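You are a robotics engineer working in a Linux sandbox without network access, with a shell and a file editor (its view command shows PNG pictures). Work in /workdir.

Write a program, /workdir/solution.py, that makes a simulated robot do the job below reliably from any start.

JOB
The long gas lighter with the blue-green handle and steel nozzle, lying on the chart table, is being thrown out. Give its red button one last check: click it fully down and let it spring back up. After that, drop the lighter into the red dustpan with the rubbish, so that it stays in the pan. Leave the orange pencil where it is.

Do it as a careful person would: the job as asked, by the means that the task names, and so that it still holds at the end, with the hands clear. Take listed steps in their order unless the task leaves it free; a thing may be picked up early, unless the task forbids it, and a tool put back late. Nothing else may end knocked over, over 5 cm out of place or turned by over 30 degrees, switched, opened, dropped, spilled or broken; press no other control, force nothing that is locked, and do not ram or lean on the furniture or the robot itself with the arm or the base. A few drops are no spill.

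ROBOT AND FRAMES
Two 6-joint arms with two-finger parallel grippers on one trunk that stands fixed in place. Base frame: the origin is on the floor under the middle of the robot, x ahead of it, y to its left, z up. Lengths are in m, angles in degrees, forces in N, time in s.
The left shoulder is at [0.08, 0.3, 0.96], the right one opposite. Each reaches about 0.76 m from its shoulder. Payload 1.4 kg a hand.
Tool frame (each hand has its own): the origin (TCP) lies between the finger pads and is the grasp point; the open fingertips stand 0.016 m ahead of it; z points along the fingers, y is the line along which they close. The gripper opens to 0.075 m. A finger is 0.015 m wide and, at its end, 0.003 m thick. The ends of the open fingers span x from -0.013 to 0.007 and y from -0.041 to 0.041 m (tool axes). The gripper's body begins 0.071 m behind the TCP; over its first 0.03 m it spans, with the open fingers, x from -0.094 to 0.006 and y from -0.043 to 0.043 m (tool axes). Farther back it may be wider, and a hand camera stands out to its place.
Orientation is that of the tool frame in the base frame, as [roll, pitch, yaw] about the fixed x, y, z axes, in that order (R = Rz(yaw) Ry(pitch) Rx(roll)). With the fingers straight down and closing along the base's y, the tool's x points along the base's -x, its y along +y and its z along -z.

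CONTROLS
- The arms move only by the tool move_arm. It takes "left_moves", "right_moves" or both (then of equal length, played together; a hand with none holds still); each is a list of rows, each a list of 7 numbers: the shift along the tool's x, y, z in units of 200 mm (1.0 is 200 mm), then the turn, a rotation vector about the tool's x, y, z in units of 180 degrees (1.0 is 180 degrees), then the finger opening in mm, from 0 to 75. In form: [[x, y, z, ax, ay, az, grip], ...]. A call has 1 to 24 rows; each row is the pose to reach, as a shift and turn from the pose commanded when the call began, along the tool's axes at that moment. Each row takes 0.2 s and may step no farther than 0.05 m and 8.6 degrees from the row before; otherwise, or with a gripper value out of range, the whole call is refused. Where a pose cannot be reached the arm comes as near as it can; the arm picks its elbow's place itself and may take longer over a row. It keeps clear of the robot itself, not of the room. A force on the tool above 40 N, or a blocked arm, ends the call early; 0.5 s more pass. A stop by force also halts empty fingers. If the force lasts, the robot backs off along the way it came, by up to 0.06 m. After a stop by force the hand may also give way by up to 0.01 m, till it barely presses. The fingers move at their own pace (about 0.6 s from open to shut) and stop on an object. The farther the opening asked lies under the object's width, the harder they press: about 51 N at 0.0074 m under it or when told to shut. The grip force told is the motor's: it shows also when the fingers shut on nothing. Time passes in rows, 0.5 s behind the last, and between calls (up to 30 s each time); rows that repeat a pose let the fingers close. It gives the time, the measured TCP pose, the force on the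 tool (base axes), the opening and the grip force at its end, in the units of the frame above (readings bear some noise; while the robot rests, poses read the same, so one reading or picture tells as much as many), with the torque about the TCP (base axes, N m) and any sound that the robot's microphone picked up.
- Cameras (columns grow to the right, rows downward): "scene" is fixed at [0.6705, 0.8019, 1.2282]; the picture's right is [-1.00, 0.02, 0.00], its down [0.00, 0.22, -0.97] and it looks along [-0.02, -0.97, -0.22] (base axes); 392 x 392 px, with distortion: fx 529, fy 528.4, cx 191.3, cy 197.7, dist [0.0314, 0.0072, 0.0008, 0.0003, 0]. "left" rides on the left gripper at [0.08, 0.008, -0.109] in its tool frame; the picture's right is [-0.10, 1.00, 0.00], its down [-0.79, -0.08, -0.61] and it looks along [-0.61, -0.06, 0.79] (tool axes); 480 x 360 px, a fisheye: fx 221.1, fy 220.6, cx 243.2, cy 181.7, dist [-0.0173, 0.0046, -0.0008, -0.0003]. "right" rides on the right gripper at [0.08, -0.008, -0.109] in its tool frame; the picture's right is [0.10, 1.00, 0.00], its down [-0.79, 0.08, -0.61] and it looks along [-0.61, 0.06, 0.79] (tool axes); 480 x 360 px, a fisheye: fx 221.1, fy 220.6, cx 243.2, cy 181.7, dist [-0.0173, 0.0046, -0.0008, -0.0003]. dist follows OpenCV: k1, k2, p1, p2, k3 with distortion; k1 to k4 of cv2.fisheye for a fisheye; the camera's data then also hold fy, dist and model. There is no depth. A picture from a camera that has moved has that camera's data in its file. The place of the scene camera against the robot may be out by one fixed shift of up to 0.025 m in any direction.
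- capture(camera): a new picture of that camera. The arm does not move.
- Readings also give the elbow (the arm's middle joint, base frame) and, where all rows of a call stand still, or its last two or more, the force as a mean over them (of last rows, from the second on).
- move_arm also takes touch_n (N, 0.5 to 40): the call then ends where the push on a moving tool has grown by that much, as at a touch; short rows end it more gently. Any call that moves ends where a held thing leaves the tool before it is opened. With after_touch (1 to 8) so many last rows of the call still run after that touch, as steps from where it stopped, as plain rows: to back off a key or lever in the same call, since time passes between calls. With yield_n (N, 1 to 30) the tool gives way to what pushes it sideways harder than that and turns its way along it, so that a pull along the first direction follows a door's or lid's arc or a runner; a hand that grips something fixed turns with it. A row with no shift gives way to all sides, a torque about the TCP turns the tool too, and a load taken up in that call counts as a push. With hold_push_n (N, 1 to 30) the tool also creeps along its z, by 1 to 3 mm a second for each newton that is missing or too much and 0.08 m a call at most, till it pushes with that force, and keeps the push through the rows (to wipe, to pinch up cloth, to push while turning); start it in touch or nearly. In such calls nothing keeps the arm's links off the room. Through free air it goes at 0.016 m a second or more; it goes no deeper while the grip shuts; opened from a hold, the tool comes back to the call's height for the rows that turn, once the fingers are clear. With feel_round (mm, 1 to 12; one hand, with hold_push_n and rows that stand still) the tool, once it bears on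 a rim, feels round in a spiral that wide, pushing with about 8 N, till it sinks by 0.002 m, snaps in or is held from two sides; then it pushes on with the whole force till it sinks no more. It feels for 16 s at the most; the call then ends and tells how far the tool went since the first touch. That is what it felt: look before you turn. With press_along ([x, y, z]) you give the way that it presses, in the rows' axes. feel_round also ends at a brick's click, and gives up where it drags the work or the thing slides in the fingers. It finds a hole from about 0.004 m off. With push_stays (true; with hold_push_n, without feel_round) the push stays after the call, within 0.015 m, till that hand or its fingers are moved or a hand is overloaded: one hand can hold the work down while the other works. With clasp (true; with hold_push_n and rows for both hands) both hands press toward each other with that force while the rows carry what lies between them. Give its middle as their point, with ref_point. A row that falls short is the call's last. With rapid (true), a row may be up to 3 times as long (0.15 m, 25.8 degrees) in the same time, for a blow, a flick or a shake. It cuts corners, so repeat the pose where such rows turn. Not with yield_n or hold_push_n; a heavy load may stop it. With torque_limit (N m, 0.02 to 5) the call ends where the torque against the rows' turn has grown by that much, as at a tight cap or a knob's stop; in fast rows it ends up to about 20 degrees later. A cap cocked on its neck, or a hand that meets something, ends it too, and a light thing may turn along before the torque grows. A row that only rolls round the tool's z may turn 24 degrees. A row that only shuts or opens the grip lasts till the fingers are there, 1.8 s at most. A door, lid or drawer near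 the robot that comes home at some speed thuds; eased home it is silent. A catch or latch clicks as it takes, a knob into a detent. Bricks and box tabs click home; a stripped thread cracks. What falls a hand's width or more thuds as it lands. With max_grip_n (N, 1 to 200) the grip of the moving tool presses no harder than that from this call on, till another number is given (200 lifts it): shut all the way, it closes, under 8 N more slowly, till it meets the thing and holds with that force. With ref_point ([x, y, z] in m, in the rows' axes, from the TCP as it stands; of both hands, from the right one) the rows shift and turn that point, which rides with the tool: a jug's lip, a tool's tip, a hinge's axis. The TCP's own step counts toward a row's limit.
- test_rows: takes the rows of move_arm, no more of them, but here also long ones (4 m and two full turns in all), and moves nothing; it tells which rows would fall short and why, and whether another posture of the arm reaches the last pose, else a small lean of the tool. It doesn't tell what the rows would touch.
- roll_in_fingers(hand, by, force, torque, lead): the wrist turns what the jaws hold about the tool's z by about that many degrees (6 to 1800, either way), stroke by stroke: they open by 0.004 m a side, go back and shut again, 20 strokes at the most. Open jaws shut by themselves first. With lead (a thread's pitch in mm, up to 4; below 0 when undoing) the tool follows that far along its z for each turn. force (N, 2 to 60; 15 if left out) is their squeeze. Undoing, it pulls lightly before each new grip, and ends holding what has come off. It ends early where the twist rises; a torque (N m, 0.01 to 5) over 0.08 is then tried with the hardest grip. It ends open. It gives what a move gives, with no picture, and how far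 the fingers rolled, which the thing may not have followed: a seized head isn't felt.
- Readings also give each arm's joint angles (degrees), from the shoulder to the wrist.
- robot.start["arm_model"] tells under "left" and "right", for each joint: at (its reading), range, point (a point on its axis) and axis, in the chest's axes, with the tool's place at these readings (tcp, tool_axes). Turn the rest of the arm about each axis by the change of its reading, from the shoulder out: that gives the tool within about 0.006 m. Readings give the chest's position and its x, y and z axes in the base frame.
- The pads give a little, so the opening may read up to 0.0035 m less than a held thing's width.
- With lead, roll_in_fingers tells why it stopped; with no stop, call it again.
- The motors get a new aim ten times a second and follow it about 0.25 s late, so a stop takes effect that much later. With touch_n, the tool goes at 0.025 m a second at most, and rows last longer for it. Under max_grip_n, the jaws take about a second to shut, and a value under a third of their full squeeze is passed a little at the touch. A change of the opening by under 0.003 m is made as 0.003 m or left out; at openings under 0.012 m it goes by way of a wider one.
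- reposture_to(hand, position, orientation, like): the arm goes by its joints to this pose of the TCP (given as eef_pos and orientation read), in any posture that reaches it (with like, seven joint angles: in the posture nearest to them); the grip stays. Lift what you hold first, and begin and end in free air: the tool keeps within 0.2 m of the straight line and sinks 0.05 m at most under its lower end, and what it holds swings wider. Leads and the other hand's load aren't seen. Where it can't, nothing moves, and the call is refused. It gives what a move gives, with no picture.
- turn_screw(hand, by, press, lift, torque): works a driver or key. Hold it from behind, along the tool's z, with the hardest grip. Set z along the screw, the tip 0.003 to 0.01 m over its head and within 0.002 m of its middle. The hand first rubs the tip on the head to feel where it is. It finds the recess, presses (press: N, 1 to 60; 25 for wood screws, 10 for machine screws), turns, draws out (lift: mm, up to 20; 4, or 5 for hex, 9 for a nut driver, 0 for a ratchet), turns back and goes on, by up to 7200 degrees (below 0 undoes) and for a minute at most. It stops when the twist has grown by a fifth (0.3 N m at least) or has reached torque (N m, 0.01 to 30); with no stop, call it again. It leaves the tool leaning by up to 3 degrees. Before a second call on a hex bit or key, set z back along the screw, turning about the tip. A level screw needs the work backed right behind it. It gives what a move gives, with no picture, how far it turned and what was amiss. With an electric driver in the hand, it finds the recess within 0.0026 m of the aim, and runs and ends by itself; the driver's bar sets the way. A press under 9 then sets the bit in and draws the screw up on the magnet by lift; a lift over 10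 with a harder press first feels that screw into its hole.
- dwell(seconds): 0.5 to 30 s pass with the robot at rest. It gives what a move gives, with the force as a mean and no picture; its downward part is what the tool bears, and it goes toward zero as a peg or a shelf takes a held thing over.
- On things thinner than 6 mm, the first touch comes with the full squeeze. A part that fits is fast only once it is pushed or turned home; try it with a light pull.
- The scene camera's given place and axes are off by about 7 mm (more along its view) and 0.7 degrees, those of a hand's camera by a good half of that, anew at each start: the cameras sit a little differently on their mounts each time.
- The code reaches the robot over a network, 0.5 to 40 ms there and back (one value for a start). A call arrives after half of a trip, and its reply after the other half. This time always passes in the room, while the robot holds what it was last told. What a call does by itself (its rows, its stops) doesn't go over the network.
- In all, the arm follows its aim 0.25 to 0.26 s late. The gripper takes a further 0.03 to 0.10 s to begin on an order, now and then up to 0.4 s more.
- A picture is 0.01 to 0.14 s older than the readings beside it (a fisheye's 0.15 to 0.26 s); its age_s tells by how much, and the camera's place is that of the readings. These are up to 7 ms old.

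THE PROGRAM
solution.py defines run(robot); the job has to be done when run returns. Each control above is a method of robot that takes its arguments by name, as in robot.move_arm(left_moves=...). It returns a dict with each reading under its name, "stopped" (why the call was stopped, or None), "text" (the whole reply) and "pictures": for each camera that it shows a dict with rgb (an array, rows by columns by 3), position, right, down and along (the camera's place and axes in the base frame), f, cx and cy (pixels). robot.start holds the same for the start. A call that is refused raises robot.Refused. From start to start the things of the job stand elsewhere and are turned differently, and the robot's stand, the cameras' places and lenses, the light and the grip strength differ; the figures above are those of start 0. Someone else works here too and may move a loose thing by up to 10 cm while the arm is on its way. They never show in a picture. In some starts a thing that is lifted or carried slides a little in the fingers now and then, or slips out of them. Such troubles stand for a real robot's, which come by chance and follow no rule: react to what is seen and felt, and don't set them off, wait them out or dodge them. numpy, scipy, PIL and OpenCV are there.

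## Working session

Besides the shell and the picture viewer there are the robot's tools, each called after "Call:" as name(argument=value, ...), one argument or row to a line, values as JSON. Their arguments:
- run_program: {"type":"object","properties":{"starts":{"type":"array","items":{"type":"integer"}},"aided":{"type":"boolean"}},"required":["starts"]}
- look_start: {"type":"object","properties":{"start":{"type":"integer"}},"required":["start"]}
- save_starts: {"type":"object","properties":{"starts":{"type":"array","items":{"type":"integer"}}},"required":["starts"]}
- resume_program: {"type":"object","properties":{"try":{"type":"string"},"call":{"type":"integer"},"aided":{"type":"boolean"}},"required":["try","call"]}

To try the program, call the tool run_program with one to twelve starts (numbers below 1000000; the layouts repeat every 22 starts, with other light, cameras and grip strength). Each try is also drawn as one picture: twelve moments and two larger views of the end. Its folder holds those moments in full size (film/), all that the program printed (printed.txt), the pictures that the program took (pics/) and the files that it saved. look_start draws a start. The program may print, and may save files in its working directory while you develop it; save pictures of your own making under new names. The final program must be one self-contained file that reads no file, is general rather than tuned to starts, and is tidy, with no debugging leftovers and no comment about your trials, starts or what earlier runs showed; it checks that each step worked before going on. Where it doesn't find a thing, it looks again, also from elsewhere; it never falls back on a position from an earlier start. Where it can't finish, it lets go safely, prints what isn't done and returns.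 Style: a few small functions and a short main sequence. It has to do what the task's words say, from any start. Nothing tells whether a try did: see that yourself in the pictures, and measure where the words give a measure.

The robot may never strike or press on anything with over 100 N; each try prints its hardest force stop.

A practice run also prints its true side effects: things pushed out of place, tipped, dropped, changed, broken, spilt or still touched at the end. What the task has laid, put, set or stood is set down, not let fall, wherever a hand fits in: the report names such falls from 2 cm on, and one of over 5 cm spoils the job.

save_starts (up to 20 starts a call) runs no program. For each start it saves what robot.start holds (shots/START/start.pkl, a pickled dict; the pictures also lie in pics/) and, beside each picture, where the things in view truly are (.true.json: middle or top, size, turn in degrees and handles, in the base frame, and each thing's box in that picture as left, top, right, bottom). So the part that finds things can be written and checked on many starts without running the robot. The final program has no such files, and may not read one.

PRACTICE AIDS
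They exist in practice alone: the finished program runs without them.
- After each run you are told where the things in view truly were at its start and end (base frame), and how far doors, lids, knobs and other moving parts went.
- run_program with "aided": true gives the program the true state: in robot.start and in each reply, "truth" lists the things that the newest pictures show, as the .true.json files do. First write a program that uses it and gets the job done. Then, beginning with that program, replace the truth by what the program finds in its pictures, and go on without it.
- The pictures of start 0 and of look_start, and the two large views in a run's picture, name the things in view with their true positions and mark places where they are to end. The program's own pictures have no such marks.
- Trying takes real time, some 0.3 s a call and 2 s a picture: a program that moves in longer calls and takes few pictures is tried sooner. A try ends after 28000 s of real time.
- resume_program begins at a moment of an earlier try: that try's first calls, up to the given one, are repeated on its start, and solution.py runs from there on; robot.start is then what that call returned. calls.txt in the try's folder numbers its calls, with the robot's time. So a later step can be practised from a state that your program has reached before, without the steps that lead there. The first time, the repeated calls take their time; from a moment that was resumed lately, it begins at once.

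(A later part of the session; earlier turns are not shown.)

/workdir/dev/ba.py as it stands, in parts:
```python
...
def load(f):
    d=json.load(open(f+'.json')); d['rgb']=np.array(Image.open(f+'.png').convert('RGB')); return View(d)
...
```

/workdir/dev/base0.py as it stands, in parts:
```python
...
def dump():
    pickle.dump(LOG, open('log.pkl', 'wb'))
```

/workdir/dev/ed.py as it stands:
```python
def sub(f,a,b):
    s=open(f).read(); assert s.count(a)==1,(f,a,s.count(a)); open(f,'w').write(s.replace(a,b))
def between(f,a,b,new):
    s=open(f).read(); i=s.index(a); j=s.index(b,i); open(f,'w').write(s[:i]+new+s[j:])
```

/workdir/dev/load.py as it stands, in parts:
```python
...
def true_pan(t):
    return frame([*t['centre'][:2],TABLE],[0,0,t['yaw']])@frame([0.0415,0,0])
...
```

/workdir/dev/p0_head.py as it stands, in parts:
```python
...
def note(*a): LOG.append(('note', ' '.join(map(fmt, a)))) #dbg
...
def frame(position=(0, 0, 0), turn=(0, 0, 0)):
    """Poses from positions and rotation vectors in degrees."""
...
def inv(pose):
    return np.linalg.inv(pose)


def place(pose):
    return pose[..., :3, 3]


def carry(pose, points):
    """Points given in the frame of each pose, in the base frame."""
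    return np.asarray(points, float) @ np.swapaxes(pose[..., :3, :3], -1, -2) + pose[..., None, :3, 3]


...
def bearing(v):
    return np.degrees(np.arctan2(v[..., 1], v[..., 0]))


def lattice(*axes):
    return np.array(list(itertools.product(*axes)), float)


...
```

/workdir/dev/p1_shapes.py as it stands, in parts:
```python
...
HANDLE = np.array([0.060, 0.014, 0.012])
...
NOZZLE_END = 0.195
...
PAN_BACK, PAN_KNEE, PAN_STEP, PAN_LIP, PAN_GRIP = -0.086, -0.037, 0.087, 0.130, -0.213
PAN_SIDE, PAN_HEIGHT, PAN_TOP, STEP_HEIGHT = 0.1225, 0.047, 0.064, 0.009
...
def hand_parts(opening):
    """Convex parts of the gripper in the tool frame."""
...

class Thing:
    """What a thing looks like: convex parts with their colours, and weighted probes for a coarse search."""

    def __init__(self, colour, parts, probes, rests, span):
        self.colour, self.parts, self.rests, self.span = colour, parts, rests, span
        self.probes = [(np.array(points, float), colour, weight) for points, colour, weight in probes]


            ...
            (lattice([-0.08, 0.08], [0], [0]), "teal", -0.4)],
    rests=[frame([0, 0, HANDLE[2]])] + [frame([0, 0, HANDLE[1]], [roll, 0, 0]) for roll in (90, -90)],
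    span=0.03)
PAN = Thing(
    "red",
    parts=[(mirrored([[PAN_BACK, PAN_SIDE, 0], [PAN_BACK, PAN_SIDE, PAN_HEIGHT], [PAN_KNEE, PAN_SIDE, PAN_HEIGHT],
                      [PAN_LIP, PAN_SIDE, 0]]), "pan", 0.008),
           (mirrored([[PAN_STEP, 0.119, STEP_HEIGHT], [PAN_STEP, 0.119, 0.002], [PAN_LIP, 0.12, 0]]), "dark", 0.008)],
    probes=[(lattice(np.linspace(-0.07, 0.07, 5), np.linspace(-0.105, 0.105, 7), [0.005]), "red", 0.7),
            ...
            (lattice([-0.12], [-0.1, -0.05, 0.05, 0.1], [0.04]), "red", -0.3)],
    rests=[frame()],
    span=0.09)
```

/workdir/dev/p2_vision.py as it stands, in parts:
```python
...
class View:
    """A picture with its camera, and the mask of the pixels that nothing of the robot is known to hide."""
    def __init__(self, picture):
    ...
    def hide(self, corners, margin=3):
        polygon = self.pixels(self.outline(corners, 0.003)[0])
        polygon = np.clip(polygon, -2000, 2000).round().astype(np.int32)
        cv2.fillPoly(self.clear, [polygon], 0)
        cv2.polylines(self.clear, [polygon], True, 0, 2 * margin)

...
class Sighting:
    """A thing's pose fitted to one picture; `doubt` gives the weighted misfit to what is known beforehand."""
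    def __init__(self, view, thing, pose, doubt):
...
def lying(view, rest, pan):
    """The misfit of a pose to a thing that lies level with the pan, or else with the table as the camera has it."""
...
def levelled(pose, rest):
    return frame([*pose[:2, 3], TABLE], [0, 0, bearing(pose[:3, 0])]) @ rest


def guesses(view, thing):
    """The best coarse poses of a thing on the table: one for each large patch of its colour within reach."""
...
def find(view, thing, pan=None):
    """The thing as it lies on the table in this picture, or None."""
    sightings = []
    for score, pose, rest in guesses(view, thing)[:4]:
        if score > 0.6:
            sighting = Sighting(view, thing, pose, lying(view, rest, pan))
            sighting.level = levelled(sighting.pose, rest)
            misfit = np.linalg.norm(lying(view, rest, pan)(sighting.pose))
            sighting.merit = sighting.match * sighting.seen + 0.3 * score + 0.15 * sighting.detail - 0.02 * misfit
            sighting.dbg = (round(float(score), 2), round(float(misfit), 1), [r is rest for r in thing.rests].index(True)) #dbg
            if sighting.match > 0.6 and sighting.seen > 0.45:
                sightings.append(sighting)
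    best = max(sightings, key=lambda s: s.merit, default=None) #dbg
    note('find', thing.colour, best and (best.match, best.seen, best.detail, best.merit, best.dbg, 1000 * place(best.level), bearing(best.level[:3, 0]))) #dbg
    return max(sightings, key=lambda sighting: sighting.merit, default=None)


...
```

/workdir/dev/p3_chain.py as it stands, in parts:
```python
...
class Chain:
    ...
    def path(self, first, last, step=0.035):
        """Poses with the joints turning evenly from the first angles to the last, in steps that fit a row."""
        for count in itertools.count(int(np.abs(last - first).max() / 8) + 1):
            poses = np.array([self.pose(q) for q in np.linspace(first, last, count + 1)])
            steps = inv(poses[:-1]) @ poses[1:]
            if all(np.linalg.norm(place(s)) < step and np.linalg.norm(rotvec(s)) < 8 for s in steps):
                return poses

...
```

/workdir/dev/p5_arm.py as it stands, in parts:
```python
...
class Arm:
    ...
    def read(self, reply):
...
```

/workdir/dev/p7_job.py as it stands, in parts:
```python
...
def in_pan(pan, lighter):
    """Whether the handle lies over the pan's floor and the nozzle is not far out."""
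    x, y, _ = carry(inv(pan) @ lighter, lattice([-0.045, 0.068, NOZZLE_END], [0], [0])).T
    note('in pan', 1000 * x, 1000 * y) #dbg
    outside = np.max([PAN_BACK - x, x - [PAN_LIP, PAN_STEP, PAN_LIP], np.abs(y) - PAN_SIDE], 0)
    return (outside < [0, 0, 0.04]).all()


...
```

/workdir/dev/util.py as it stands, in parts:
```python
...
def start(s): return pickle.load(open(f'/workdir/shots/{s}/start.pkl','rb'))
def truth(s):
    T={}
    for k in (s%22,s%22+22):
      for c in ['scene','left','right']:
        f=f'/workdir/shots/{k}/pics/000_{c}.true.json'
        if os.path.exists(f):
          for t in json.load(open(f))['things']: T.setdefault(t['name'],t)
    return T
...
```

```bash
cd /workdir/dev; cat p5_arm.py p6_survey.py p7_job.py
```

```text
# ---------------------------------------------------------------- the arms

class Arm:
    """One arm. `aim` is its joints as commanded, `joints` as read, `held` the tool in the held lighter's frame."""

    PLAY = np.array([0.18, 0.75, 0.33, 0.2, 0.27, 0.23])
    STIFFNESS = np.array([75, 73, 77, 15, 10, 10])
    OPEN_TIPS = np.array([[0.0065, -0.0394, 0.016], [0.0065, 0.0394, 0.016]])

    def __init__(self, robot, name):
        self.robot, self.name, self.clicked = robot, name, False
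        self.chain = Chain(robot.start["arm_model"][name], np.array(robot.start["chest position"]))
        self.read(robot.start)
        self.opening, self.aim, self.held = JAWS_OPEN, self.joints, None
        self.parking = self.lookout(self.chain.base * [1, 2, 1] + [0.8, 0, 0], reach=0.26)
        self.mount = inv(self.pose) @ View(robot.start["pictures"][name]).pose

    def read(self, reply):
        turn = Rotation.from_euler("xyz", reply[f"{self.name}_orientation"], degrees=True)
        self.pose = frame(reply[f"{self.name}_eef_pos"], np.degrees(turn.as_rotvec()))
        self.joints = self.chain.joints(self.pose)
        self.force = np.array(reply[f"{self.name}_wrist_force"])
        self.width = reply[f"{self.name}_gripper_width"]
        self.stopped = reply.get("stopped")
        self.clicked |= "click" in str(reply.get("heard"))
        LOG.append(('read', self.name, {k: v for k, v in reply.items() if k != 'pictures'})) #dbg

    def play(self, poses):
        """Shift the command as from the first of these poses to the others, till the arm is stopped."""
        for first in range(0, len(poses) - 1, 24):
            steps = inv(poses[first]) @ poses[first + 1:first + 25]
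            rows = [np.r_[place(step) / 0.2, rotvec(step) / 180, 1000 * self.opening].tolist() for step in steps]
            self.read(self.robot.move_arm(**{f"{self.name}_moves": rows}))
            if self.stopped:
                self.aim = self.joints
                note('STOPPED', self.stopped) #dbg
                return

    def command(self, joints, step=0.035):
        before = self.aim, self.joints #dbg
        poses, self.aim = self.chain.path(self.aim, joints, step), joints
        self.play(poses)
        LOG.append(('cmd', self.name, *before, joints, self.joints, self.force)) #dbg

    def move(self, goal, step=0.035):
        """Go to a pose, aiming beyond it by the play that friction leaves in each joint."""
        joints = self.chain.nearest(goal)
        way, error = np.sign(joints - self.joints), np.abs(joints - self.joints)
        advance = np.maximum(way * (joints - self.aim) + self.PLAY, 0.7 * error)
        stay = np.clip(self.aim, joints - 2 * self.PLAY, joints + 2 * self.PLAY)
        self.command(np.where(error > 0.1, self.aim + way * advance, stay), step)
        if self.stopped:
            raise Trouble(f"the {self.name} arm was stopped ({self.stopped})")

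    def check_aim(self):
        """In free air the readings lie close to the command; if they do not, the robot has changed the command."""
        if np.abs(self.aim - self.joints).max() > 5:
            note('REANCHOR', self.aim - self.joints) #dbg
            self.aim = self.joints

    def settle(self, goal, within=0.002):
        """Go gently to a pose and correct what is left. False if something holds the hand up."""
        for _ in range(3):
            self.move(goal, 0.015)
            error = place(self.pose - goal)
            note('settle', _, 1000 * error, 'slack', round(float(self.chain.slack(goal))), self.force) #dbg
            if error[2] > 0.014 or np.linalg.norm(error * [1, 1, 0.6]) < within:
                break
        return error[2] <= 0.009

    def rise(self, height):
        self.move(self.chain.lifted(self.pose, height), 0.015)

    def fingers(self, opening):
        if opening != self.opening:
            self.opening = opening
            self.play(np.array([np.eye(4)] * 3))

    def holding(self):
        return self.opening == 0 and 0.005 < self.width < 0.036

    def look(self):
        self.read(self.robot.dwell(seconds=0.5))
        return self.view(self.robot.capture(camera=self.name)["pictures"][self.name])

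    def view(self, picture):
        view = View(picture)
        view.pose, view.tool = self.pose @ self.mount, self.pose
        for part in hand_parts(self.width):
            view.hide(carry(self.pose, part))
        LOG.append(('view', self.name, picture, view.pose, self.pose, self.width)) #dbg
        return view

    def calibrate(self, views):
        """Shift the camera's mount so that the open fingertips lie where the pictures show them."""
        view, tips = views[0], carry(views[0].tool, self.OPEN_TIPS)

        def miss(millimetres, seen):
            return (view.pixels(tips - view.pose[:3, :3] @ millimetres / 1000) - seen).ravel()

        for some in [views] + [[one] for one in views]:
            fit = least_squares(miss, np.zeros(3), args=(fingertips(some, view.pixels(tips)),))
            note('calib', self.name, fit.x, fit.fun) #dbg
            if np.abs(fit.fun).max() < 1.4 and np.linalg.norm(fit.x) < 22:
                self.mount = self.mount @ frame(fit.x / 1000)
                return

    def lookout(self, target, turn=0, reach=0.35):
        """A high pose near the body from which the camera sees the table round a target, or to one side of it."""
        swivel = frame(self.chain.base, [0, 0, np.clip(bearing(target - self.chain.base), -45, 45)])
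        pose = swivel @ frame([reach, 0, 0.16], [0, -32, 0]) @ FINGERS_DOWN
        wrist = frame(carry(pose, [self.chain.wrist])[0])
        return wrist @ about("z", turn) @ inv(wrist) @ pose

    def outline(self, poses):
        """Points of the hand and of what it holds, at these poses of the tool."""
        points = body(self.chain, poses, self.opening)
        return np.concatenate([points, carry(poses @ inv(self.held), LIGHTER_POINTS)], -2) if self.holding() else points


# ---------------------------------------------------------------- getting about

def routes(arm, goal):
    """Ways to a pose as lists of joint angles: level ones at several heights, then ones with a detour."""
    chain, lowest = arm.chain, TABLE + PAN_TOP + (0.04 if arm.holding() else 0.016)
    for detour, level in itertools.product(range(3), lowest + np.array([0, 0.025, 0.055, 0.09])):
        first, last = (chain.nearest(chain.lifted(pose, max(level - arm.outline(pose)[:, 2].min(), 0)))
                       for pose in (arm.pose, goal))
        if not detour:
            yield [first, last]
        elif arm.holding():
            yield [first, np.r_[first[:5], last[5]] if detour == 1 else np.r_[last[:5], first[5]], last]
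        else:
            yield [first, chain.nearest(arm.lookout(place(arm.pose if detour == 1 else goal))), last]


def travel(arm, world, goal):
    """Go to a pose by the first way that keeps the hand and its load above the pan and clear of the rest."""
    tried = []
    for stops in routes(arm, goal):
        points = arm.outline(np.vstack([arm.chain.path(first, last) for first, last in zip(stops, stops[1:])]))
        tried.append((min(world.gap(points, 0.015).min(), points[..., 2].min() - TABLE - PAN_TOP), stops))
        if tried[-1][0] > 0.01:
            break
    room, stops = max(tried, key=lambda route: route[0])
    note('travel', arm.name, len(tried), 1000 * room, arm.chain.nearest(goal)) #dbg
    for stop in [arm.chain.pose(joints) for joints in stops] + [goal]:
        arm.check_aim()
        if not alike(arm.pose, stop, 0.006, 2):
            arm.move(stop)


def make_room(arm, arms, world):
    """Park the other arm, unless it holds the lighter."""
    for other in arms:
        if other is not arm and not other.holding() and not alike(other.pose, other.parking, 0.04, 10):
            travel(other, world, other.parking)


def overviews(arms, world):
    """Pictures of the table from one place after another. A hand that holds the lighter stays where it is."""
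    for turn in (0, 35, -35):
        for arm in sorted(arms, key=lambda arm: np.linalg.norm(arm.chain.base - world.middle())):
            if not arm.holding():
                make_room(arm, arms, world)
                travel(arm, world, arm.lookout(world.middle(), turn))
                arm.fingers(JAWS_OPEN)
                yield arm.look()
    make_room(None, arms, world)
    yield View(arms[0].robot.capture(camera="scene")["pictures"]["scene"])


def findings(view, world):
    """What a picture shows, as names with merits and values; a merit over 1 is beyond doubt."""
    lighter, pan = find_both(view)
    together = 0.3 * bool(lighter and pan and min(lighter.merit, pan.merit) > 1)
    sightings = {name: sighting for name, sighting in (("lighter", lighter), ("pan", pan)) if sighting}
    for name, sighting in sightings.items():
        yield name, sighting.merit + together, sighting.level
    if sightings and view.fisheye:
        things = [sighting.level for sighting in sightings.values()]
        mark_table(view, things)
        length, edge = find_edge(view, things)
        likeness, radio = find_radio(view, edge)
        note('room', length, 1000 * place(edge) @ edge[:3, 0], bearing(edge[:3, 0]), 'radio', likeness, 1000 * radio) #dbg
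        if length > 0.08:
            yield "edge", length / 0.2, edge
        if length > 0.08 and likeness > 1.2 and pan:
            yield "radio", 0.32 * likeness / np.hypot(*(radio - place(view.pose))[:2]), radio - place(pan.level)
        if lighter:
            view.hide_lighter(lighter.pose)
            yield "overview", lighter.merit + together, view


def survey(arms, world, needs, views=()):
    """Look from more and more places till the things needed have been seen well."""
    merits = dict.fromkeys(needs, 0)
    for batch in itertools.chain([views], ([view] for view in overviews(arms, world))):
        for name, merit, value in itertools.chain(*(findings(view, world) for view in batch)):
            if merit > merits.get(name, np.inf):
                merits[name] = merit
                setattr(world, name, value)
        if min(merits.values()) > 1:
            break
    if world.radio is None:
        merits.pop("radio", None)
    if min(merits.values()) == 0:
        raise Trouble(f"the {min(merits, key=merits.get)} is nowhere to be seen")


def get_ready(arms, world):
    """Raise the hands, set their cameras right and take in the table."""
    scene = View(arms[0].robot.start["pictures"]["scene"])
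    world.lighter, world.pan = (sighting and sighting.level for sighting in find_both(scene))
    views = []
    for arm in arms:
        first = arm.view(arm.robot.start["pictures"][arm.name])
        arm.move(raised(arm.pose, 0.06))
        arm.move(arm.lookout(world.middle()))
        views.append(arm.look())
        arm.calibrate([views[-1], first])
        views[-1].pose = arm.pose @ arm.mount
        arm.move(arm.parking)
    survey(arms, world, ("lighter", "pan", "edge", "radio", "overview"), views)


def line_up(arms, world, planner):
    """Bring a hand over the lighter, planning anew till it lies where the plan has it."""
    for _ in range(4):
        arm, offset, opening = planner(arms, world)
        planned = world.lighter
        make_room(arm, arms, world)
        arm.fingers(opening)
        travel(arm, world, arm.chain.lifted(planned @ offset, HOVER))
        lighter, pan = find_both(arm.look())
        if not lighter:
            break
        world.lighter, shift = lighter.level, place(lighter.level - planned)
        if pan and pan.merit > 0.9:
            world.pan = pan.level
        elif np.linalg.norm(shift) < 0.045:
            world.pan = frame(shift * [1, 1, 0]) @ world.pan  # so small a shift is the camera's, and holds for both
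        if alike(planned, world.lighter, 0.02, 7):
            return arm, offset, lighter.pose
    raise Trouble("the lighter is not where it was")


def descend(arm, lighter, offset, heights):
    """Come down towards a pose in the lighter's frame, getting right above it at each height."""
    for height in heights:
        for _ in range(3):
            if not arm.settle(arm.chain.lifted(lighter @ offset, height)):
                raise Trouble("something is in the hand's way")
            lighter = follow_lighter(arm.look(), lighter)
            note('tip', height, 1000 * carry(inv(lighter) @ arm.pose, [FINGERTIP])[0], 'want', 1000 * carry(offset, [FINGERTIP])[0]) #dbg
            if np.hypot(*place(arm.pose - lighter @ offset)[:2]) < 0.0028:
                break
    return lighter


# ---------------------------------------------------------------- the click

FIRST_PRESS, FIRM_PRESS, HARDEST_PRESS = 18, 22, 32


def upright(lighter):
    return lighter[2, 2] > 0.8


def choose_press(arms, world):
    """The shut fingertips on the button or, if the lighter lies on its side, the open fingers round it."""
    if upright(world.lighter):
        plans = [(*plan_press(world, arm.chain), arm, 0) for arm in arms]
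    else:
        plans = [(cost, inv(world.lighter) @ ground_frame(world.lighter) @ grasp, arm, JAWS_APART)
                 for arm in arms for cost, grasp in plan_grasps(world, arm.chain, BUTTON[:1])]
    cost, offset, arm, opening = min(plans, key=lambda plan: plan[0], default=[None] * 4)
    if offset is None:
        raise Trouble("the button is out of reach")
    note('PRESS plan', arm.name, cost, 'tilt', np.degrees(np.arccos(-offset[2, 2])), 'yaw', bearing(-offset[:3, 0])) #dbg
    return arm, offset, opening


def bear_down(arm):
    """Press straight down, by bending each joint as such a force would, till well past the click or off the button."""
    rest, bend = arm.aim, np.degrees(arm.chain.sinking(arm.joints) / arm.STIFFNESS)
    newtons, enough, lowest = 0, HARDEST_PRESS, arm.pose[2, 3] - 0.025
    while newtons < 1.5 * HARDEST_PRESS and arm.force[2] < enough and arm.pose[2, 3] > lowest and not arm.stopped:
        newtons += np.clip(enough + 1 - arm.force[2], 2, 7) if newtons else FIRST_PRESS
        arm.command(rest + newtons * bend, 0.008)
        note('bear', newtons, arm.force, 1000 * place(arm.pose), arm.clicked) #dbg
        if arm.clicked:
            enough = np.clip(arm.force[2] + 5, FIRM_PRESS, enough)


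def press(arm, goal):
    arm.move(raised(goal, -0.003), 0.005)
    note('CONTACT', 1000 * place(arm.pose - goal), arm.force) #dbg
    rest = arm.aim
    bear_down(arm)
    arm.command(rest, 0.01)


def pinch(arm, goal):
    arm.settle(goal)
    arm.fingers(0)
    arm.fingers(JAWS_APART)


def click(arms, world):
    """Push the button fully down, which its click bears out, and take the hand off it."""
    arm, offset, lighter = line_up(arms, world, choose_press)
    lighter = descend(arm, lighter, offset, (0.035, 0.016))
    arm.clicked = False
    (press if upright(world.lighter) else pinch)(arm, lighter @ offset)
    arm.rise(0.02)
    arm.rise(HOVER - 0.02)
    if not arm.clicked:
        raise Trouble("the button did not click")


# ---------------------------------------------------------------- the disposal

def choose_grasp(arms, world):
    """The grasp that is best together with the way of letting go that it leads to; never one on the button."""
    places = (HANDLE_PLACES if upright(world.lighter) else HANDLE_PLACES[:2]) + NOZZLE_PLACES
    options = [(cost, arm, grasp) for arm in arms for cost, grasp in plan_grasps(world, arm.chain, places)]
    arm, grasp, _ = plan_carry(world, arms, options)
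    return arm, inv(world.lighter) @ ground_frame(world.lighter) @ grasp, JAWS_APART


def look_past_load(arm):
    """Measure how the lighter sits in the fingers, and give the picture with the lighter masked out."""
    view = arm.look()
    if not arm.holding():
        raise Trouble("the lighter is not in the fingers")
    arm.held = inv(follow_held(view, arm.pose @ inv(arm.held))) @ arm.pose
    view.hide_lighter(arm.pose @ inv(arm.held))
    note('hold', arm.width * 1000, 1000 * place(gripped(arm.held)), rotvec(gripped(arm.held) @ inv(FINGERS_DOWN))) #dbg
    return view


def pick_up(arms, world):
    arm, offset, lighter = line_up(arms, world, choose_grasp)
    lighter = descend(arm, lighter, offset, (0.035, 0.012))
    arm.settle(lighter @ offset)
    arm.held = inv(lighter) @ ground_frame(lighter) @ gripped(inv(ground_frame(lighter)) @ arm.pose)
    note('before grip', 1000 * place(inv(lighter) @ arm.pose), 1000 * place(offset), arm.force) #dbg
    arm.fingers(0)
    if not arm.holding():
        arm.fingers(JAWS_APART)
        raise Trouble("the fingers missed the handle")
    arm.rise(0.04)
    look_past_load(arm)
    return arm


def in_pan(pan, lighter):
    """Whether the handle lies over the pan's floor and the nozzle is not far out."""
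    x, y, _ = carry(inv(pan) @ lighter, lattice([-0.045, 0.068, NOZZLE_END], [0], [0])).T
    note('in pan', 1000 * x, 1000 * y) #dbg
    outside = np.max([PAN_BACK - x, x - [PAN_LIP, PAN_STEP, PAN_LIP], np.abs(y) - PAN_SIDE], 0)
    return (outside < [0, 0, 0.04]).all()


def line_up_release(arm, arms, world):
    """Carry the lighter over its place and give the tool's goal, planning anew if it slid or the pan is elsewhere."""
    for _ in range(4):
        hold, planned = gripped(arm.held), world.pan
        goal = plan_carry(world, arms, [(0, arm, hold)])[2]
        travel(arm, world, arm.chain.lifted(goal, HOVER))
        view = look_past_load(arm)
        if in_pan(planned, goal @ inv(hold)):
            pan = follow_pan(view, planned)
            world.pan, goal = levelled(pan, frame()), pan @ inv(planned) @ goal
        if alike(hold, gripped(arm.held), 0.008, 8) and alike(planned, world.pan, 0.02, 7):
            return goal
    raise Trouble("the lighter does not keep still over the pan")


def release(arm, goal):
    if not arm.settle(arm.chain.lifted(goal, 0.025), 0.005):
        raise Trouble("something is in the lighter's way")
    arm.settle(goal, 0.005)
    arm.fingers(JAWS_APART)
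    arm.move(arm.chain.lifted(arm.pose @ frame([0, 0, -0.03]), 0.02), 0.01)
    arm.rise(HOVER - 0.02)


def throw_out(arms, world):
    """Move the lighter till it is seen lying in the pan; it may be set down on the way for a better grasp."""
    for _ in range(5):
        holder = next(filter(Arm.holding, arms), None)
        if not holder and in_pan(world.pan, world.lighter):
            return
        holder = holder or pick_up(arms, world)
        release(holder, line_up_release(holder, arms, world))
        survey(arms, world, ("lighter", "pan", "overview"))
    raise Trouble("the lighter does not come to lie in the pan")


# ---------------------------------------------------------------- the job

def back_off(arms):
    for arm in arms:
        if arm.opening == 0 and not arm.holding():
            arm.fingers(JAWS_APART)
        height = arm.pose[2, 3] - TABLE
        if height < HOVER:
            arm.rise(HOVER + 0.02 - height)


def attempt(step, arms, world, tries):
    """Do a step; after any trouble, back off, take a new look at the table and begin the step again."""
    for count in range(1, tries + 1):
        try:
            if count > 1:
                back_off(arms)
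                survey(arms, world, ["pan"] if any(map(Arm.holding, arms)) else ["lighter", "pan", "overview"])
            return step(arms, world)
        except Trouble as trouble: #dbg
            note('TROUBLE', trouble) #dbg
            if count == tries: #dbg
                raise #dbg
        except Trouble:
            if count == tries:
                raise


def let_go(arms, world):
    """Set down what is held on whatever lies under it, and take the hands away."""
    for arm in filter(Arm.holding, arms):
        arm.command(arm.chain.nearest(raised(arm.pose, -max(world.gap(arm.outline(arm.pose), 0.005), 0))), 0.01)
        arm.fingers(JAWS_APART)
    with contextlib.suppress(Trouble):
        back_off(arms)


def run(robot):
    arms, world = [Arm(robot, name) for name in ("left", "right")], World()
    to_do = ["click the lighter's button", "drop the lighter into the dustpan"]
    try:
        get_ready(arms, world)
        attempt(click, arms, world, 5)
        to_do.pop(0)
        attempt(throw_out, arms, world, 8)
    except (Trouble, robot.Refused) as trouble:
        print(f"Not done: {'; '.join(to_do)}. Reason: {trouble}.")
        let_go(arms, world)
```

```bash
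cd /workdir/dev; cat t37.py; cat load.py; cat brief.sh; ls ../runs | tail -20; grep -n "in pan\|find\|CARRY\|TROUBLE\|^pan" ../runs/018_start118/notes.txt | tail -70
```

```text
exec(open('load.py').read())
import pickle,glob,multiprocessing as mp
def one(path):
    L=pickle.load(open(path,'rb')); out=[]; T={}; mounts={}
    s=int(path.split('start')[1].split('/')[0]); T=dict(truth(s))
    for i,e in enumerate(L):
        if e[0]=='read': T.update({t['name']:t for t in e[2].get('truth',[])})
        if e[0]=='view': mounts[e[1]]=inv(e[4])@e[3]
    for i,e in enumerate(L):
        if e[0]=='view' and e[4][2,3]>1.08 and e[5]>0.07:
            view=View(e[2]); view.pose=e[4]@mounts[e[1]]
            for part in hand_parts(e[5]): view.hide(carry(e[4],part))
            lighter,pan=find_both(view)
            things=[x.level for x in (lighter,pan) if x]
            if not things: continue
            mark_table(view,things); length,edge=find_edge(view,things)
            out.append((path.split('/')[-2],e[1],view,lighter and lighter.level,pan and (pan.level,pan.merit),length,edge,np.array(T['portable radio']['centre']),true_pan(T['dustpan'])))
    for o in out:
        o[2].masks={k:o[2].masks[k].astype(np.float32) for k in ('yellow','dark')}; o[2].rgb=o[2].rgb.astype(np.uint8)
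    return out
if __name__=='__main__':
    with mp.Pool(2) as P: R=sum(P.map(one,sorted(glob.glob('/workdir/runs/009*/log.pkl')+glob.glob('/workdir/runs/01[013]*/log.pkl'))),[])
    pickle.dump(R,open('/tmp/radio.pkl','wb')); print(len(R))
import time
for _f in "p0_head.py p1_shapes.py p2_vision.py p2b_room.py p3_chain.py p4_plan.py p5_arm.py p6_survey.py p7_job.py".split(): exec(compile(open('/workdir/dev/'+_f).read(),_f,'exec'))
from util import *
def toolpose(r,h):
    return frame(r[h+'_eef_pos'],np.degrees(Rotation.from_euler('xyz',r[h+'_orientation'],degrees=True).as_rotvec()))
def true_lighter(t):
    return frame(t['centre'],[0,0,t['yaw']])@frame([-0.0675,0,0])
def true_pan(t):
    return frame([*t['centre'][:2],TABLE],[0,0,t['yaw']])@frame([0.0415,0,0])
def draw(view,items,k=2,box=None):
    im=view.rgb.astype(np.uint8).copy(); im[view.clear<.5]=im[view.clear<.5]//2+np.array([0,0,50],np.uint8)
    im=cv2.resize(im,None,fx=k,fy=k,interpolation=cv2.INTER_CUBIC)
    for thing,pose in items:
        for part in thing.parts:
            pts,edge,n,found,seen=edges_near(view,pose,part,2.5)
            for u,f in zip(view.pixels(carry(pose,pts)),found):
                cv2.circle(im,tuple(np.clip((u+.5)*k-.5,-99,9999).round().astype(int).tolist()),1,(0,255,0) if f else (255,0,255),-1)
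        if thing is LIGHTER:
            u=view.pixels(carry(pose,[[NOZZLE_END,0,0]]))[0]; cv2.circle(im,tuple(np.clip((u+.5)*k-.5,-99,9999).round().astype(int).tolist()),3,(255,255,0),1)
    if box: im=im[box[1]*k:box[3]*k,box[0]*k:box[2]*k]
    return im
#!/bin/bash
for d in $(ls -d ../runs/$1*); do echo "== $(basename $d)"; grep -E "${2:-TROUBLE|plan|ON BUTTON|STOPPED|Traceback|Error}" $d/notes.txt | sed 's/spot\/pitch\/roll\/rise //' | cut -c1-130; done
013_start1
013_start18
013_start19
013_start21
013_start4
014_start12
014_start3
015_start0
015_start12
016_start1
016_start19
017_start19
018_start112
018_start113
018_start115
018_start116
018_start117
018_start118
018_start119
018_start121
62:CARRY plan left True 18.08 1.65 spot/pitch/roll/rise (13.20 10.00 -50.00 24.00) tilts 36.00 65.79 x 9.11 roll 0.00
64:find red None
65:find teal (1.00 0.89 1.00 1.40 (1.26 1.00 0) [609.9 257.8 892. ] 170.32)
81:CARRY plan left True 23.88 0 spot/pitch/roll/rise (23.20 -10.00 10.00 12.00) tilts 35.68 27.24 x 8.10 roll -0.00
85:in pan [-374.7 -315.1 -248.2] [250.9 156.9  51.2]
89:find red None
90:find teal (0.96 1.00 1.00 1.56 (1.60 1.20 0) [513.  259.5 892. ] -100.78)
94:find red None
95:find teal (0.91 0.58 0.42 0.91 (1.11 0.50 0) [518.6 274.8 892. ] -100.43)
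99:find red (0.98 1.00 0.99 1.31 (0.69 1.30 0) [729.  -78.3 880. ] -28.30)
100:find teal (0.95 1.00 1.00 1.54 (1.49 0.10 0) [521.1 261.9 892. ] -100.75)
102:in pan [-357.9 -323.8 -285.5] [243.8 136.1  15. ]
103:CARRY plan left False 18.10 2.37 spot/pitch/roll/rise (2.30 20.00 70.00 62.00) tilts 19.27 65.71 x -32.16 roll -7.00
105:find red None
106:find teal (0.96 0.92 1.00 1.45 (1.48 1.10 0) [561.5 202.2 892. ] -100.80)
107:CARRY plan left False 18.88 2.46 spot/pitch/roll/rise (2.30 20.00 70.00 62.00) tilts 11.38 68.23 x -31.10 roll -7.00
109:find red None
110:find teal (0.99 0.94 1.00 1.49 (1.45 1.10 0) [556.5 198.9 892. ] -101.22)
128:CARRY plan left False 16.55 0 spot/pitch/roll/rise (2.30 20.00 70.00 62.00) tilts 9.31 68.13 x -30.23 roll -0.00
132:in pan [-44.8  17.6  87.7] [ 89.2   3.3 -93.2]
133:pan 0.97 0.33 [ -3.9 -10.8   5.3] [-3.4 -1.3 -3.6]
138:find red None
139:find teal None
142:find red None
143:find teal (0.69 0.72 0.42 0.77 (0.74 0.70 0) [827.7  37.6 892. ] 87.21)
146:find red None
147:find teal (0.78 0.91 0.58 1.15 (1.22 0.60 0) [758.4  11.6 892. ] -69.82)
151:find red None
152:find teal None
155:find red (0.84 0.85 0.60 0.97 (0.63 0.90 0) [712.3 -68.  880. ] -28.17)
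156:find teal (0.73 1.00 0.58 1.14 (1.09 0.50 0) [760.2   3.1 892. ] -72.55)
160:find red None
161:find teal None
163:find red (0.81 1.00 0.69 1.09 (0.61 0.30 0) [710.4 -76.7 880. ] -32.35)
164:find teal None
165:in pan [-42.4  47.3 148.1] [127.7  59.  -18.3]
166:TROUBLE no hand can bring the lighter to the pan
168:find red None
169:find teal (0.81 1.00 0.58 1.25 (1.21 0.40 0) [779.8  13.3 892. ] -75.15)
173:find red None
174:find teal None
177:find red None
178:find teal (0.76 0.93 0.58 1.15 (1.24 0.50 0) [764.2  18.7 892. ] -70.65)
182:find red None
183:find teal None
186:find red (0.84 0.84 0.57 0.95 (0.61 0.90 0) [712. -67. 880.] -28.14)
187:find teal (0.73 1.00 0.53 1.13 (1.10 0.40 0) [760.4   3.8 892. ] -71.63)
191:find red None
192:find teal None
194:find red None
195:find teal (0.63 1.00 0.74 0.90 (0.63 1.40 2) [ 898.4 -382.8  894. ] -82.90)
196:in pan [ -8.9  68.2 154.8] [135.7  53.  -39.9]
197:TROUBLE no hand can bring the lighter to the pan
199:find red None
200:find teal (0.71 1.00 0.53 1.15 (1.20 0.20 0) [755.4   5.8 892. ] -69.87)
204:find red None
205:find teal None
208:find red None
209:find teal (0.73 0.96 0.53 1.15 (1.26 0.40 0) [764.   17.8 892. ] -69.56)
213:find red (0.92 0.98 0.86 1.20 (0.65 1.30 0) [724.8 -77.3 880. ] -28.23)
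214:find teal None
216:in pan [-44.2  40.6 136. ] [132.2  57.5 -26.4]
217:TROUBLE no hand can bring the lighter to the pan
220:find red None
221:find teal (0.78 1.00 0.58 1.20 (1.13 0.40 0) [773.6  10.6 892. ] -73.30)
225:find red None
226:find teal None
229:find red (0.84 0.89 0.78 1.03 (0.63 1.30 0) [725.3 -57.  880. ] -27.70)
230:find teal (0.75 0.88 0.53 1.11 (1.27 0.30 0) [738.3   6.1 892. ] -71.35)
232:in pan [-50.3  31.4 123.3] [ 93.   15.  -72.6]
```

```bash
cd /workdir/dev; cat util.py; cat > t38.py <<'EOF'
exec(open('load.py').read())
import pickle,sys
from PIL import Image
L=pickle.load(open('../runs/018_start118/log.pkl','rb'))
ims=[];T={}
started=False
for i,e in enumerate(L):
    if e[0]=='read': T.update({t['name']:t for t in e[2].get('truth',[])})
    if e[0]=='note' and e[1].startswith('pan 0.97'): started=True
    if e[0]=='view':
        last=e
    if started and e[0]=='note' and e[1].startswith('pan 0.97'):
        ims.append(np.asarray(last[2]['rgb']))
    if started and e[0]=='view' and len(ims)<6:
        ims.append(np.asarray(e[2]['rgb']))
print({k:(v['centre'],v.get('yaw')) for k,v in T.items()})
Image.fromarray(np.vstack([np.hstack(ims[:3]),np.hstack(ims[3:6])]).astype(np.uint8)).save('/tmp/a.png')
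EOF
python t38.py
```

```text
import json,pickle,glob,cv2,sys,os
from PIL import Image, ImageDraw
import numpy as np
np.set_printoptions(precision=4,suppress=True,linewidth=170)
def pic(f):
    f=f.replace('.png','')
    d=json.load(open(f+'.json')); d['rgb']=np.array(Image.open(f+'.png').convert('RGB')); return d
def start(s): return pickle.load(open(f'/workdir/shots/{s}/start.pkl','rb'))
def truth(s):
    T={}
    for k in (s%22,s%22+22):
      for c in ['scene','left','right']:
        f=f'/workdir/shots/{k}/pics/000_{c}.true.json'
        if os.path.exists(f):
          for t in json.load(open(f))['things']: T.setdefault(t['name'],t)
    return T
def grid(ims,cols,out):
    ims=[Image.fromarray(i) if isinstance(i,np.ndarray) else i for i in ims]
    w=max(i.width for i in ims);h=max(i.height for i in ims)
    W=Image.new('RGB',(cols*w,((len(ims)+cols-1)//cols)*h))
    for i,im in enumerate(ims): W.paste(im,((i%cols)*w,(i//cols)*h))
    W.save(out)
{'lighter button': ([0.733, -0.056, 0.913], None), 'long gas lighter': ([0.742, -0.088, 0.896], -75.0), 'dustpan': ([0.676, -0.059, 0.912], -31.0), 'pilot book door latch': ([0.455, -0.208, 0.84], None), 'portable radio': ([0.7, -0.35, 1.015], -90.0), 'top navigation drawer': ([0.631, 0.06, 0.724], None), 'harbour chart': ([0.65, 0.59, 0.88], None), 'top chart drawer': ([0.628, 0.58, 0.743], None), 'chart pencil': ([0.799, 0.23, 0.884], -90.0), 'pilot book door': ([0.471, -0.289, 0.476], None), 'plotter power button': ([0.843, 0.19, 1.15], None), 'plotter mark button': ([0.843, 0.115, 1.15], None), 'plotter clear button': ([0.843, 0.04, 1.15], None), 'print button': ([0.843, 0.36, 1.285], None), 'weather printer switch': ([0.835, 0.49, 1.284], None), 'third navigation drawer': ([0.631, 0.06, 0.543], None), 'fourth chart drawer':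 ([0.628, 0.58, 0.597], None), 'anchor watch knob': ([0.839, -0.068, 1.28], None), 'echo sounder switch': ([0.835, -0.235, 1.199], None), 'shoal depth knob': ([0.839, -0.345, 1.195], None)}
```

View /tmp/a.png

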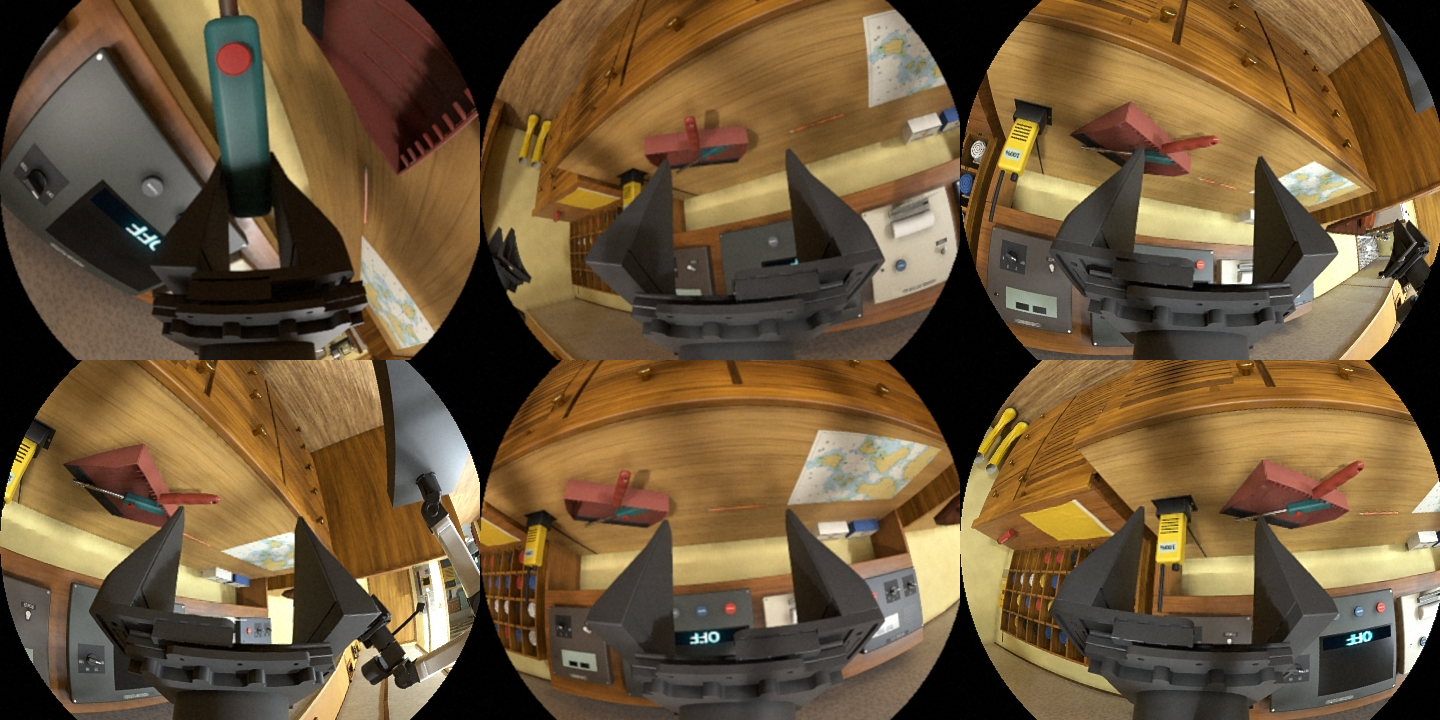

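```bash
cd /workdir/dev; cat > t39.py <<'EOF'
exec(open('load.py').read())
import pickle,glob,multiprocessing as mp
def cands(view,tp):
    out=[]
    for score,pose,rest in guesses(view,PAN)[:4]:
        if score>0.3:
            s=Sighting(view,PAN,pose,lying(view,rest,None)); mis=np.linalg.norm(lying(view,rest,None)(s.pose))
            merit=s.match*s.seen+0.3*score+0.15*s.detail-0.02*mis
            d=inv(tp)@levelled(s.pose,rest)
            out.append((score,s.match,s.seen,s.detail,merit,np.linalg.norm(place(d)),abs(bearing(d[:3,0]))))
    return out
def one(path):
    L=pickle.load(open(path,'rb')); out=[]; mounts={}
    s=int(path.split('start')[1].split('/')[0]); T=dict(truth(s)); tp=true_pan(T['dustpan'])
    for e in L:
        if e[0]=='view': mounts[e[1]]=inv(e[4])@e[3]
    for i,e in enumerate(L):
        if e[0]=='view' and e[4][2,3]>0.94 and e[5]>0.04:
            view=View(e[2]); view.pose=e[4]@mounts[e[1]]
            for part in hand_parts(e[5]): view.hide(carry(e[4],part))
            out.append((path.split('/')[-2],i,'look' if e[5]>0.07 else 'close',cands(view,tp)))
    return out
def scene(s):
    return [(s,0,'scene',cands(View(start(s)['pictures']['scene']),true_pan(truth(s)['dustpan'])))]
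if __name__=='__main__':
    with mp.Pool(2) as P:
        R=sum(P.map(one,sorted(glob.glob('/workdir/runs/009*/log.pkl')+glob.glob('/workdir/runs/01[0138]*/log.pkl'))),[])
        R+=sum(P.map(scene,[int(p.split('/')[-1]) for p in glob.glob('/workdir/shots/*') if p.split('/')[-1].isdigit()]),[])
    pickle.dump(R,open('/tmp/pan.pkl','wb')); print(len(R))
    for kind in ('look','close','scene'):
      for th in (0.6,0.55,0.5,0.45,0.4,0.3):
        good=bad=0; bads=[]
        for r in R:
            if r[2]!=kind: continue
            c=[x for x in r[3] if x[0]>th and x[1]>0.6 and x[2]>0.45]
            if c:
                b=max(c,key=lambda x:x[4])
                if b[5]<0.07 and b[6]<12: good+=1
                else: bad+=1; bads.append((r[0],r[1],np.round(b,2)))
        print(kind,th,'of',sum(r[2]==kind for r in R),'good',good,'bad',bad)
        if th in(0.6,0.45): 
            for b in bads: print('    ',*b)
EOF
time python t39.py
```

```text
320
look 0.6 of 201 good 134 bad 0
look 0.55 of 201 good 150 bad 0
look 0.5 of 201 good 163 bad 0
look 0.45 of 201 good 171 bad 0
look 0.4 of 201 good 175 bad 0
look 0.3 of 201 good 179 bad 0
close 0.6 of 79 good 15 bad 0
close 0.55 of 79 good 17 bad 0
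close 0.5 of 79 good 18 bad 0
close 0.45 of 79 good 22 bad 0
close 0.4 of 79 good 23 bad 0
close 0.3 of 79 good 25 bad 0
scene 0.6 of 40 good 29 bad 0
scene 0.55 of 40 good 30 bad 0
scene 0.5 of 40 good 31 bad 0
scene 0.45 of 40 good 32 bad 0
scene 0.4 of 40 good 32 bad 0
scene 0.3 of 40 good 32 bad 1
real	0m25.924s
user	0m45.525s
sys	0m0.619s
```

```bash
cd /workdir/dev; rm -rf bak2; mkdir bak2; cp p*.py bak2/; cat > e40.py <<'EOF'
from ed import *
sub('p1_shapes.py','''    def __init__(self, colour, parts, probes, rests, span):
        self.colour, self.parts, self.rests, self.span = colour, parts, rests, span
''','''    def __init__(self, colour, parts, probes, least_score, rests, span):
        self.colour, self.parts, self.least_score, self.rests, self.span = colour, parts, least_score, rests, span
''')
sub('p1_shapes.py','''    rests=[frame([0, 0, HANDLE[2]])]''','''    least_score=0.6,
    rests=[frame([0, 0, HANDLE[2]])]''')
sub('p1_shapes.py','''    rests=[frame()],''','''    least_score=0.42,
    rests=[frame()],''')
sub('p2_vision.py','if score > 0.6:','if score > thing.least_score:')
between('p7_job.py','def in_pan(','def line_up_release','')
sub('p1_shapes.py','''class Thing:''','''def in_pan(pan, lighter):
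    """Whether the handle lies over the pan's floor and the nozzle is not far out."""
    x, y, _ = carry(inv(pan) @ lighter, lattice([-0.025, 0.068, NOZZLE_END], [0], [0])).T
    note('in pan', 1000 * x, 1000 * y) #dbg
    outside = np.max([PAN_BACK - x, x - [PAN_LIP, PAN_STEP, PAN_LIP], np.abs(y) - PAN_SIDE], 0)
    return (outside < [0, 0, 0.04]).all()


class Thing:''')
EOF
cat ed.py; python e40.py; grep -n "def line_up_release" -B6 p7_job.py
```

```text
def sub(f,a,b):
    s=open(f).read(); assert s.count(a)==1,(f,a,s.count(a)); open(f,'w').write(s.replace(a,b))
def between(f,a,b,new):
    s=open(f).read(); i=s.index(a); j=s.index(b,i); open(f,'w').write(s[:i]+new+s[j:])
92-        raise Trouble("the fingers missed the handle")
93-    arm.rise(0.04)
94-    look_past_load(arm)
95-    return arm
96-
97-
98:def line_up_release(arm, arms, world):
```

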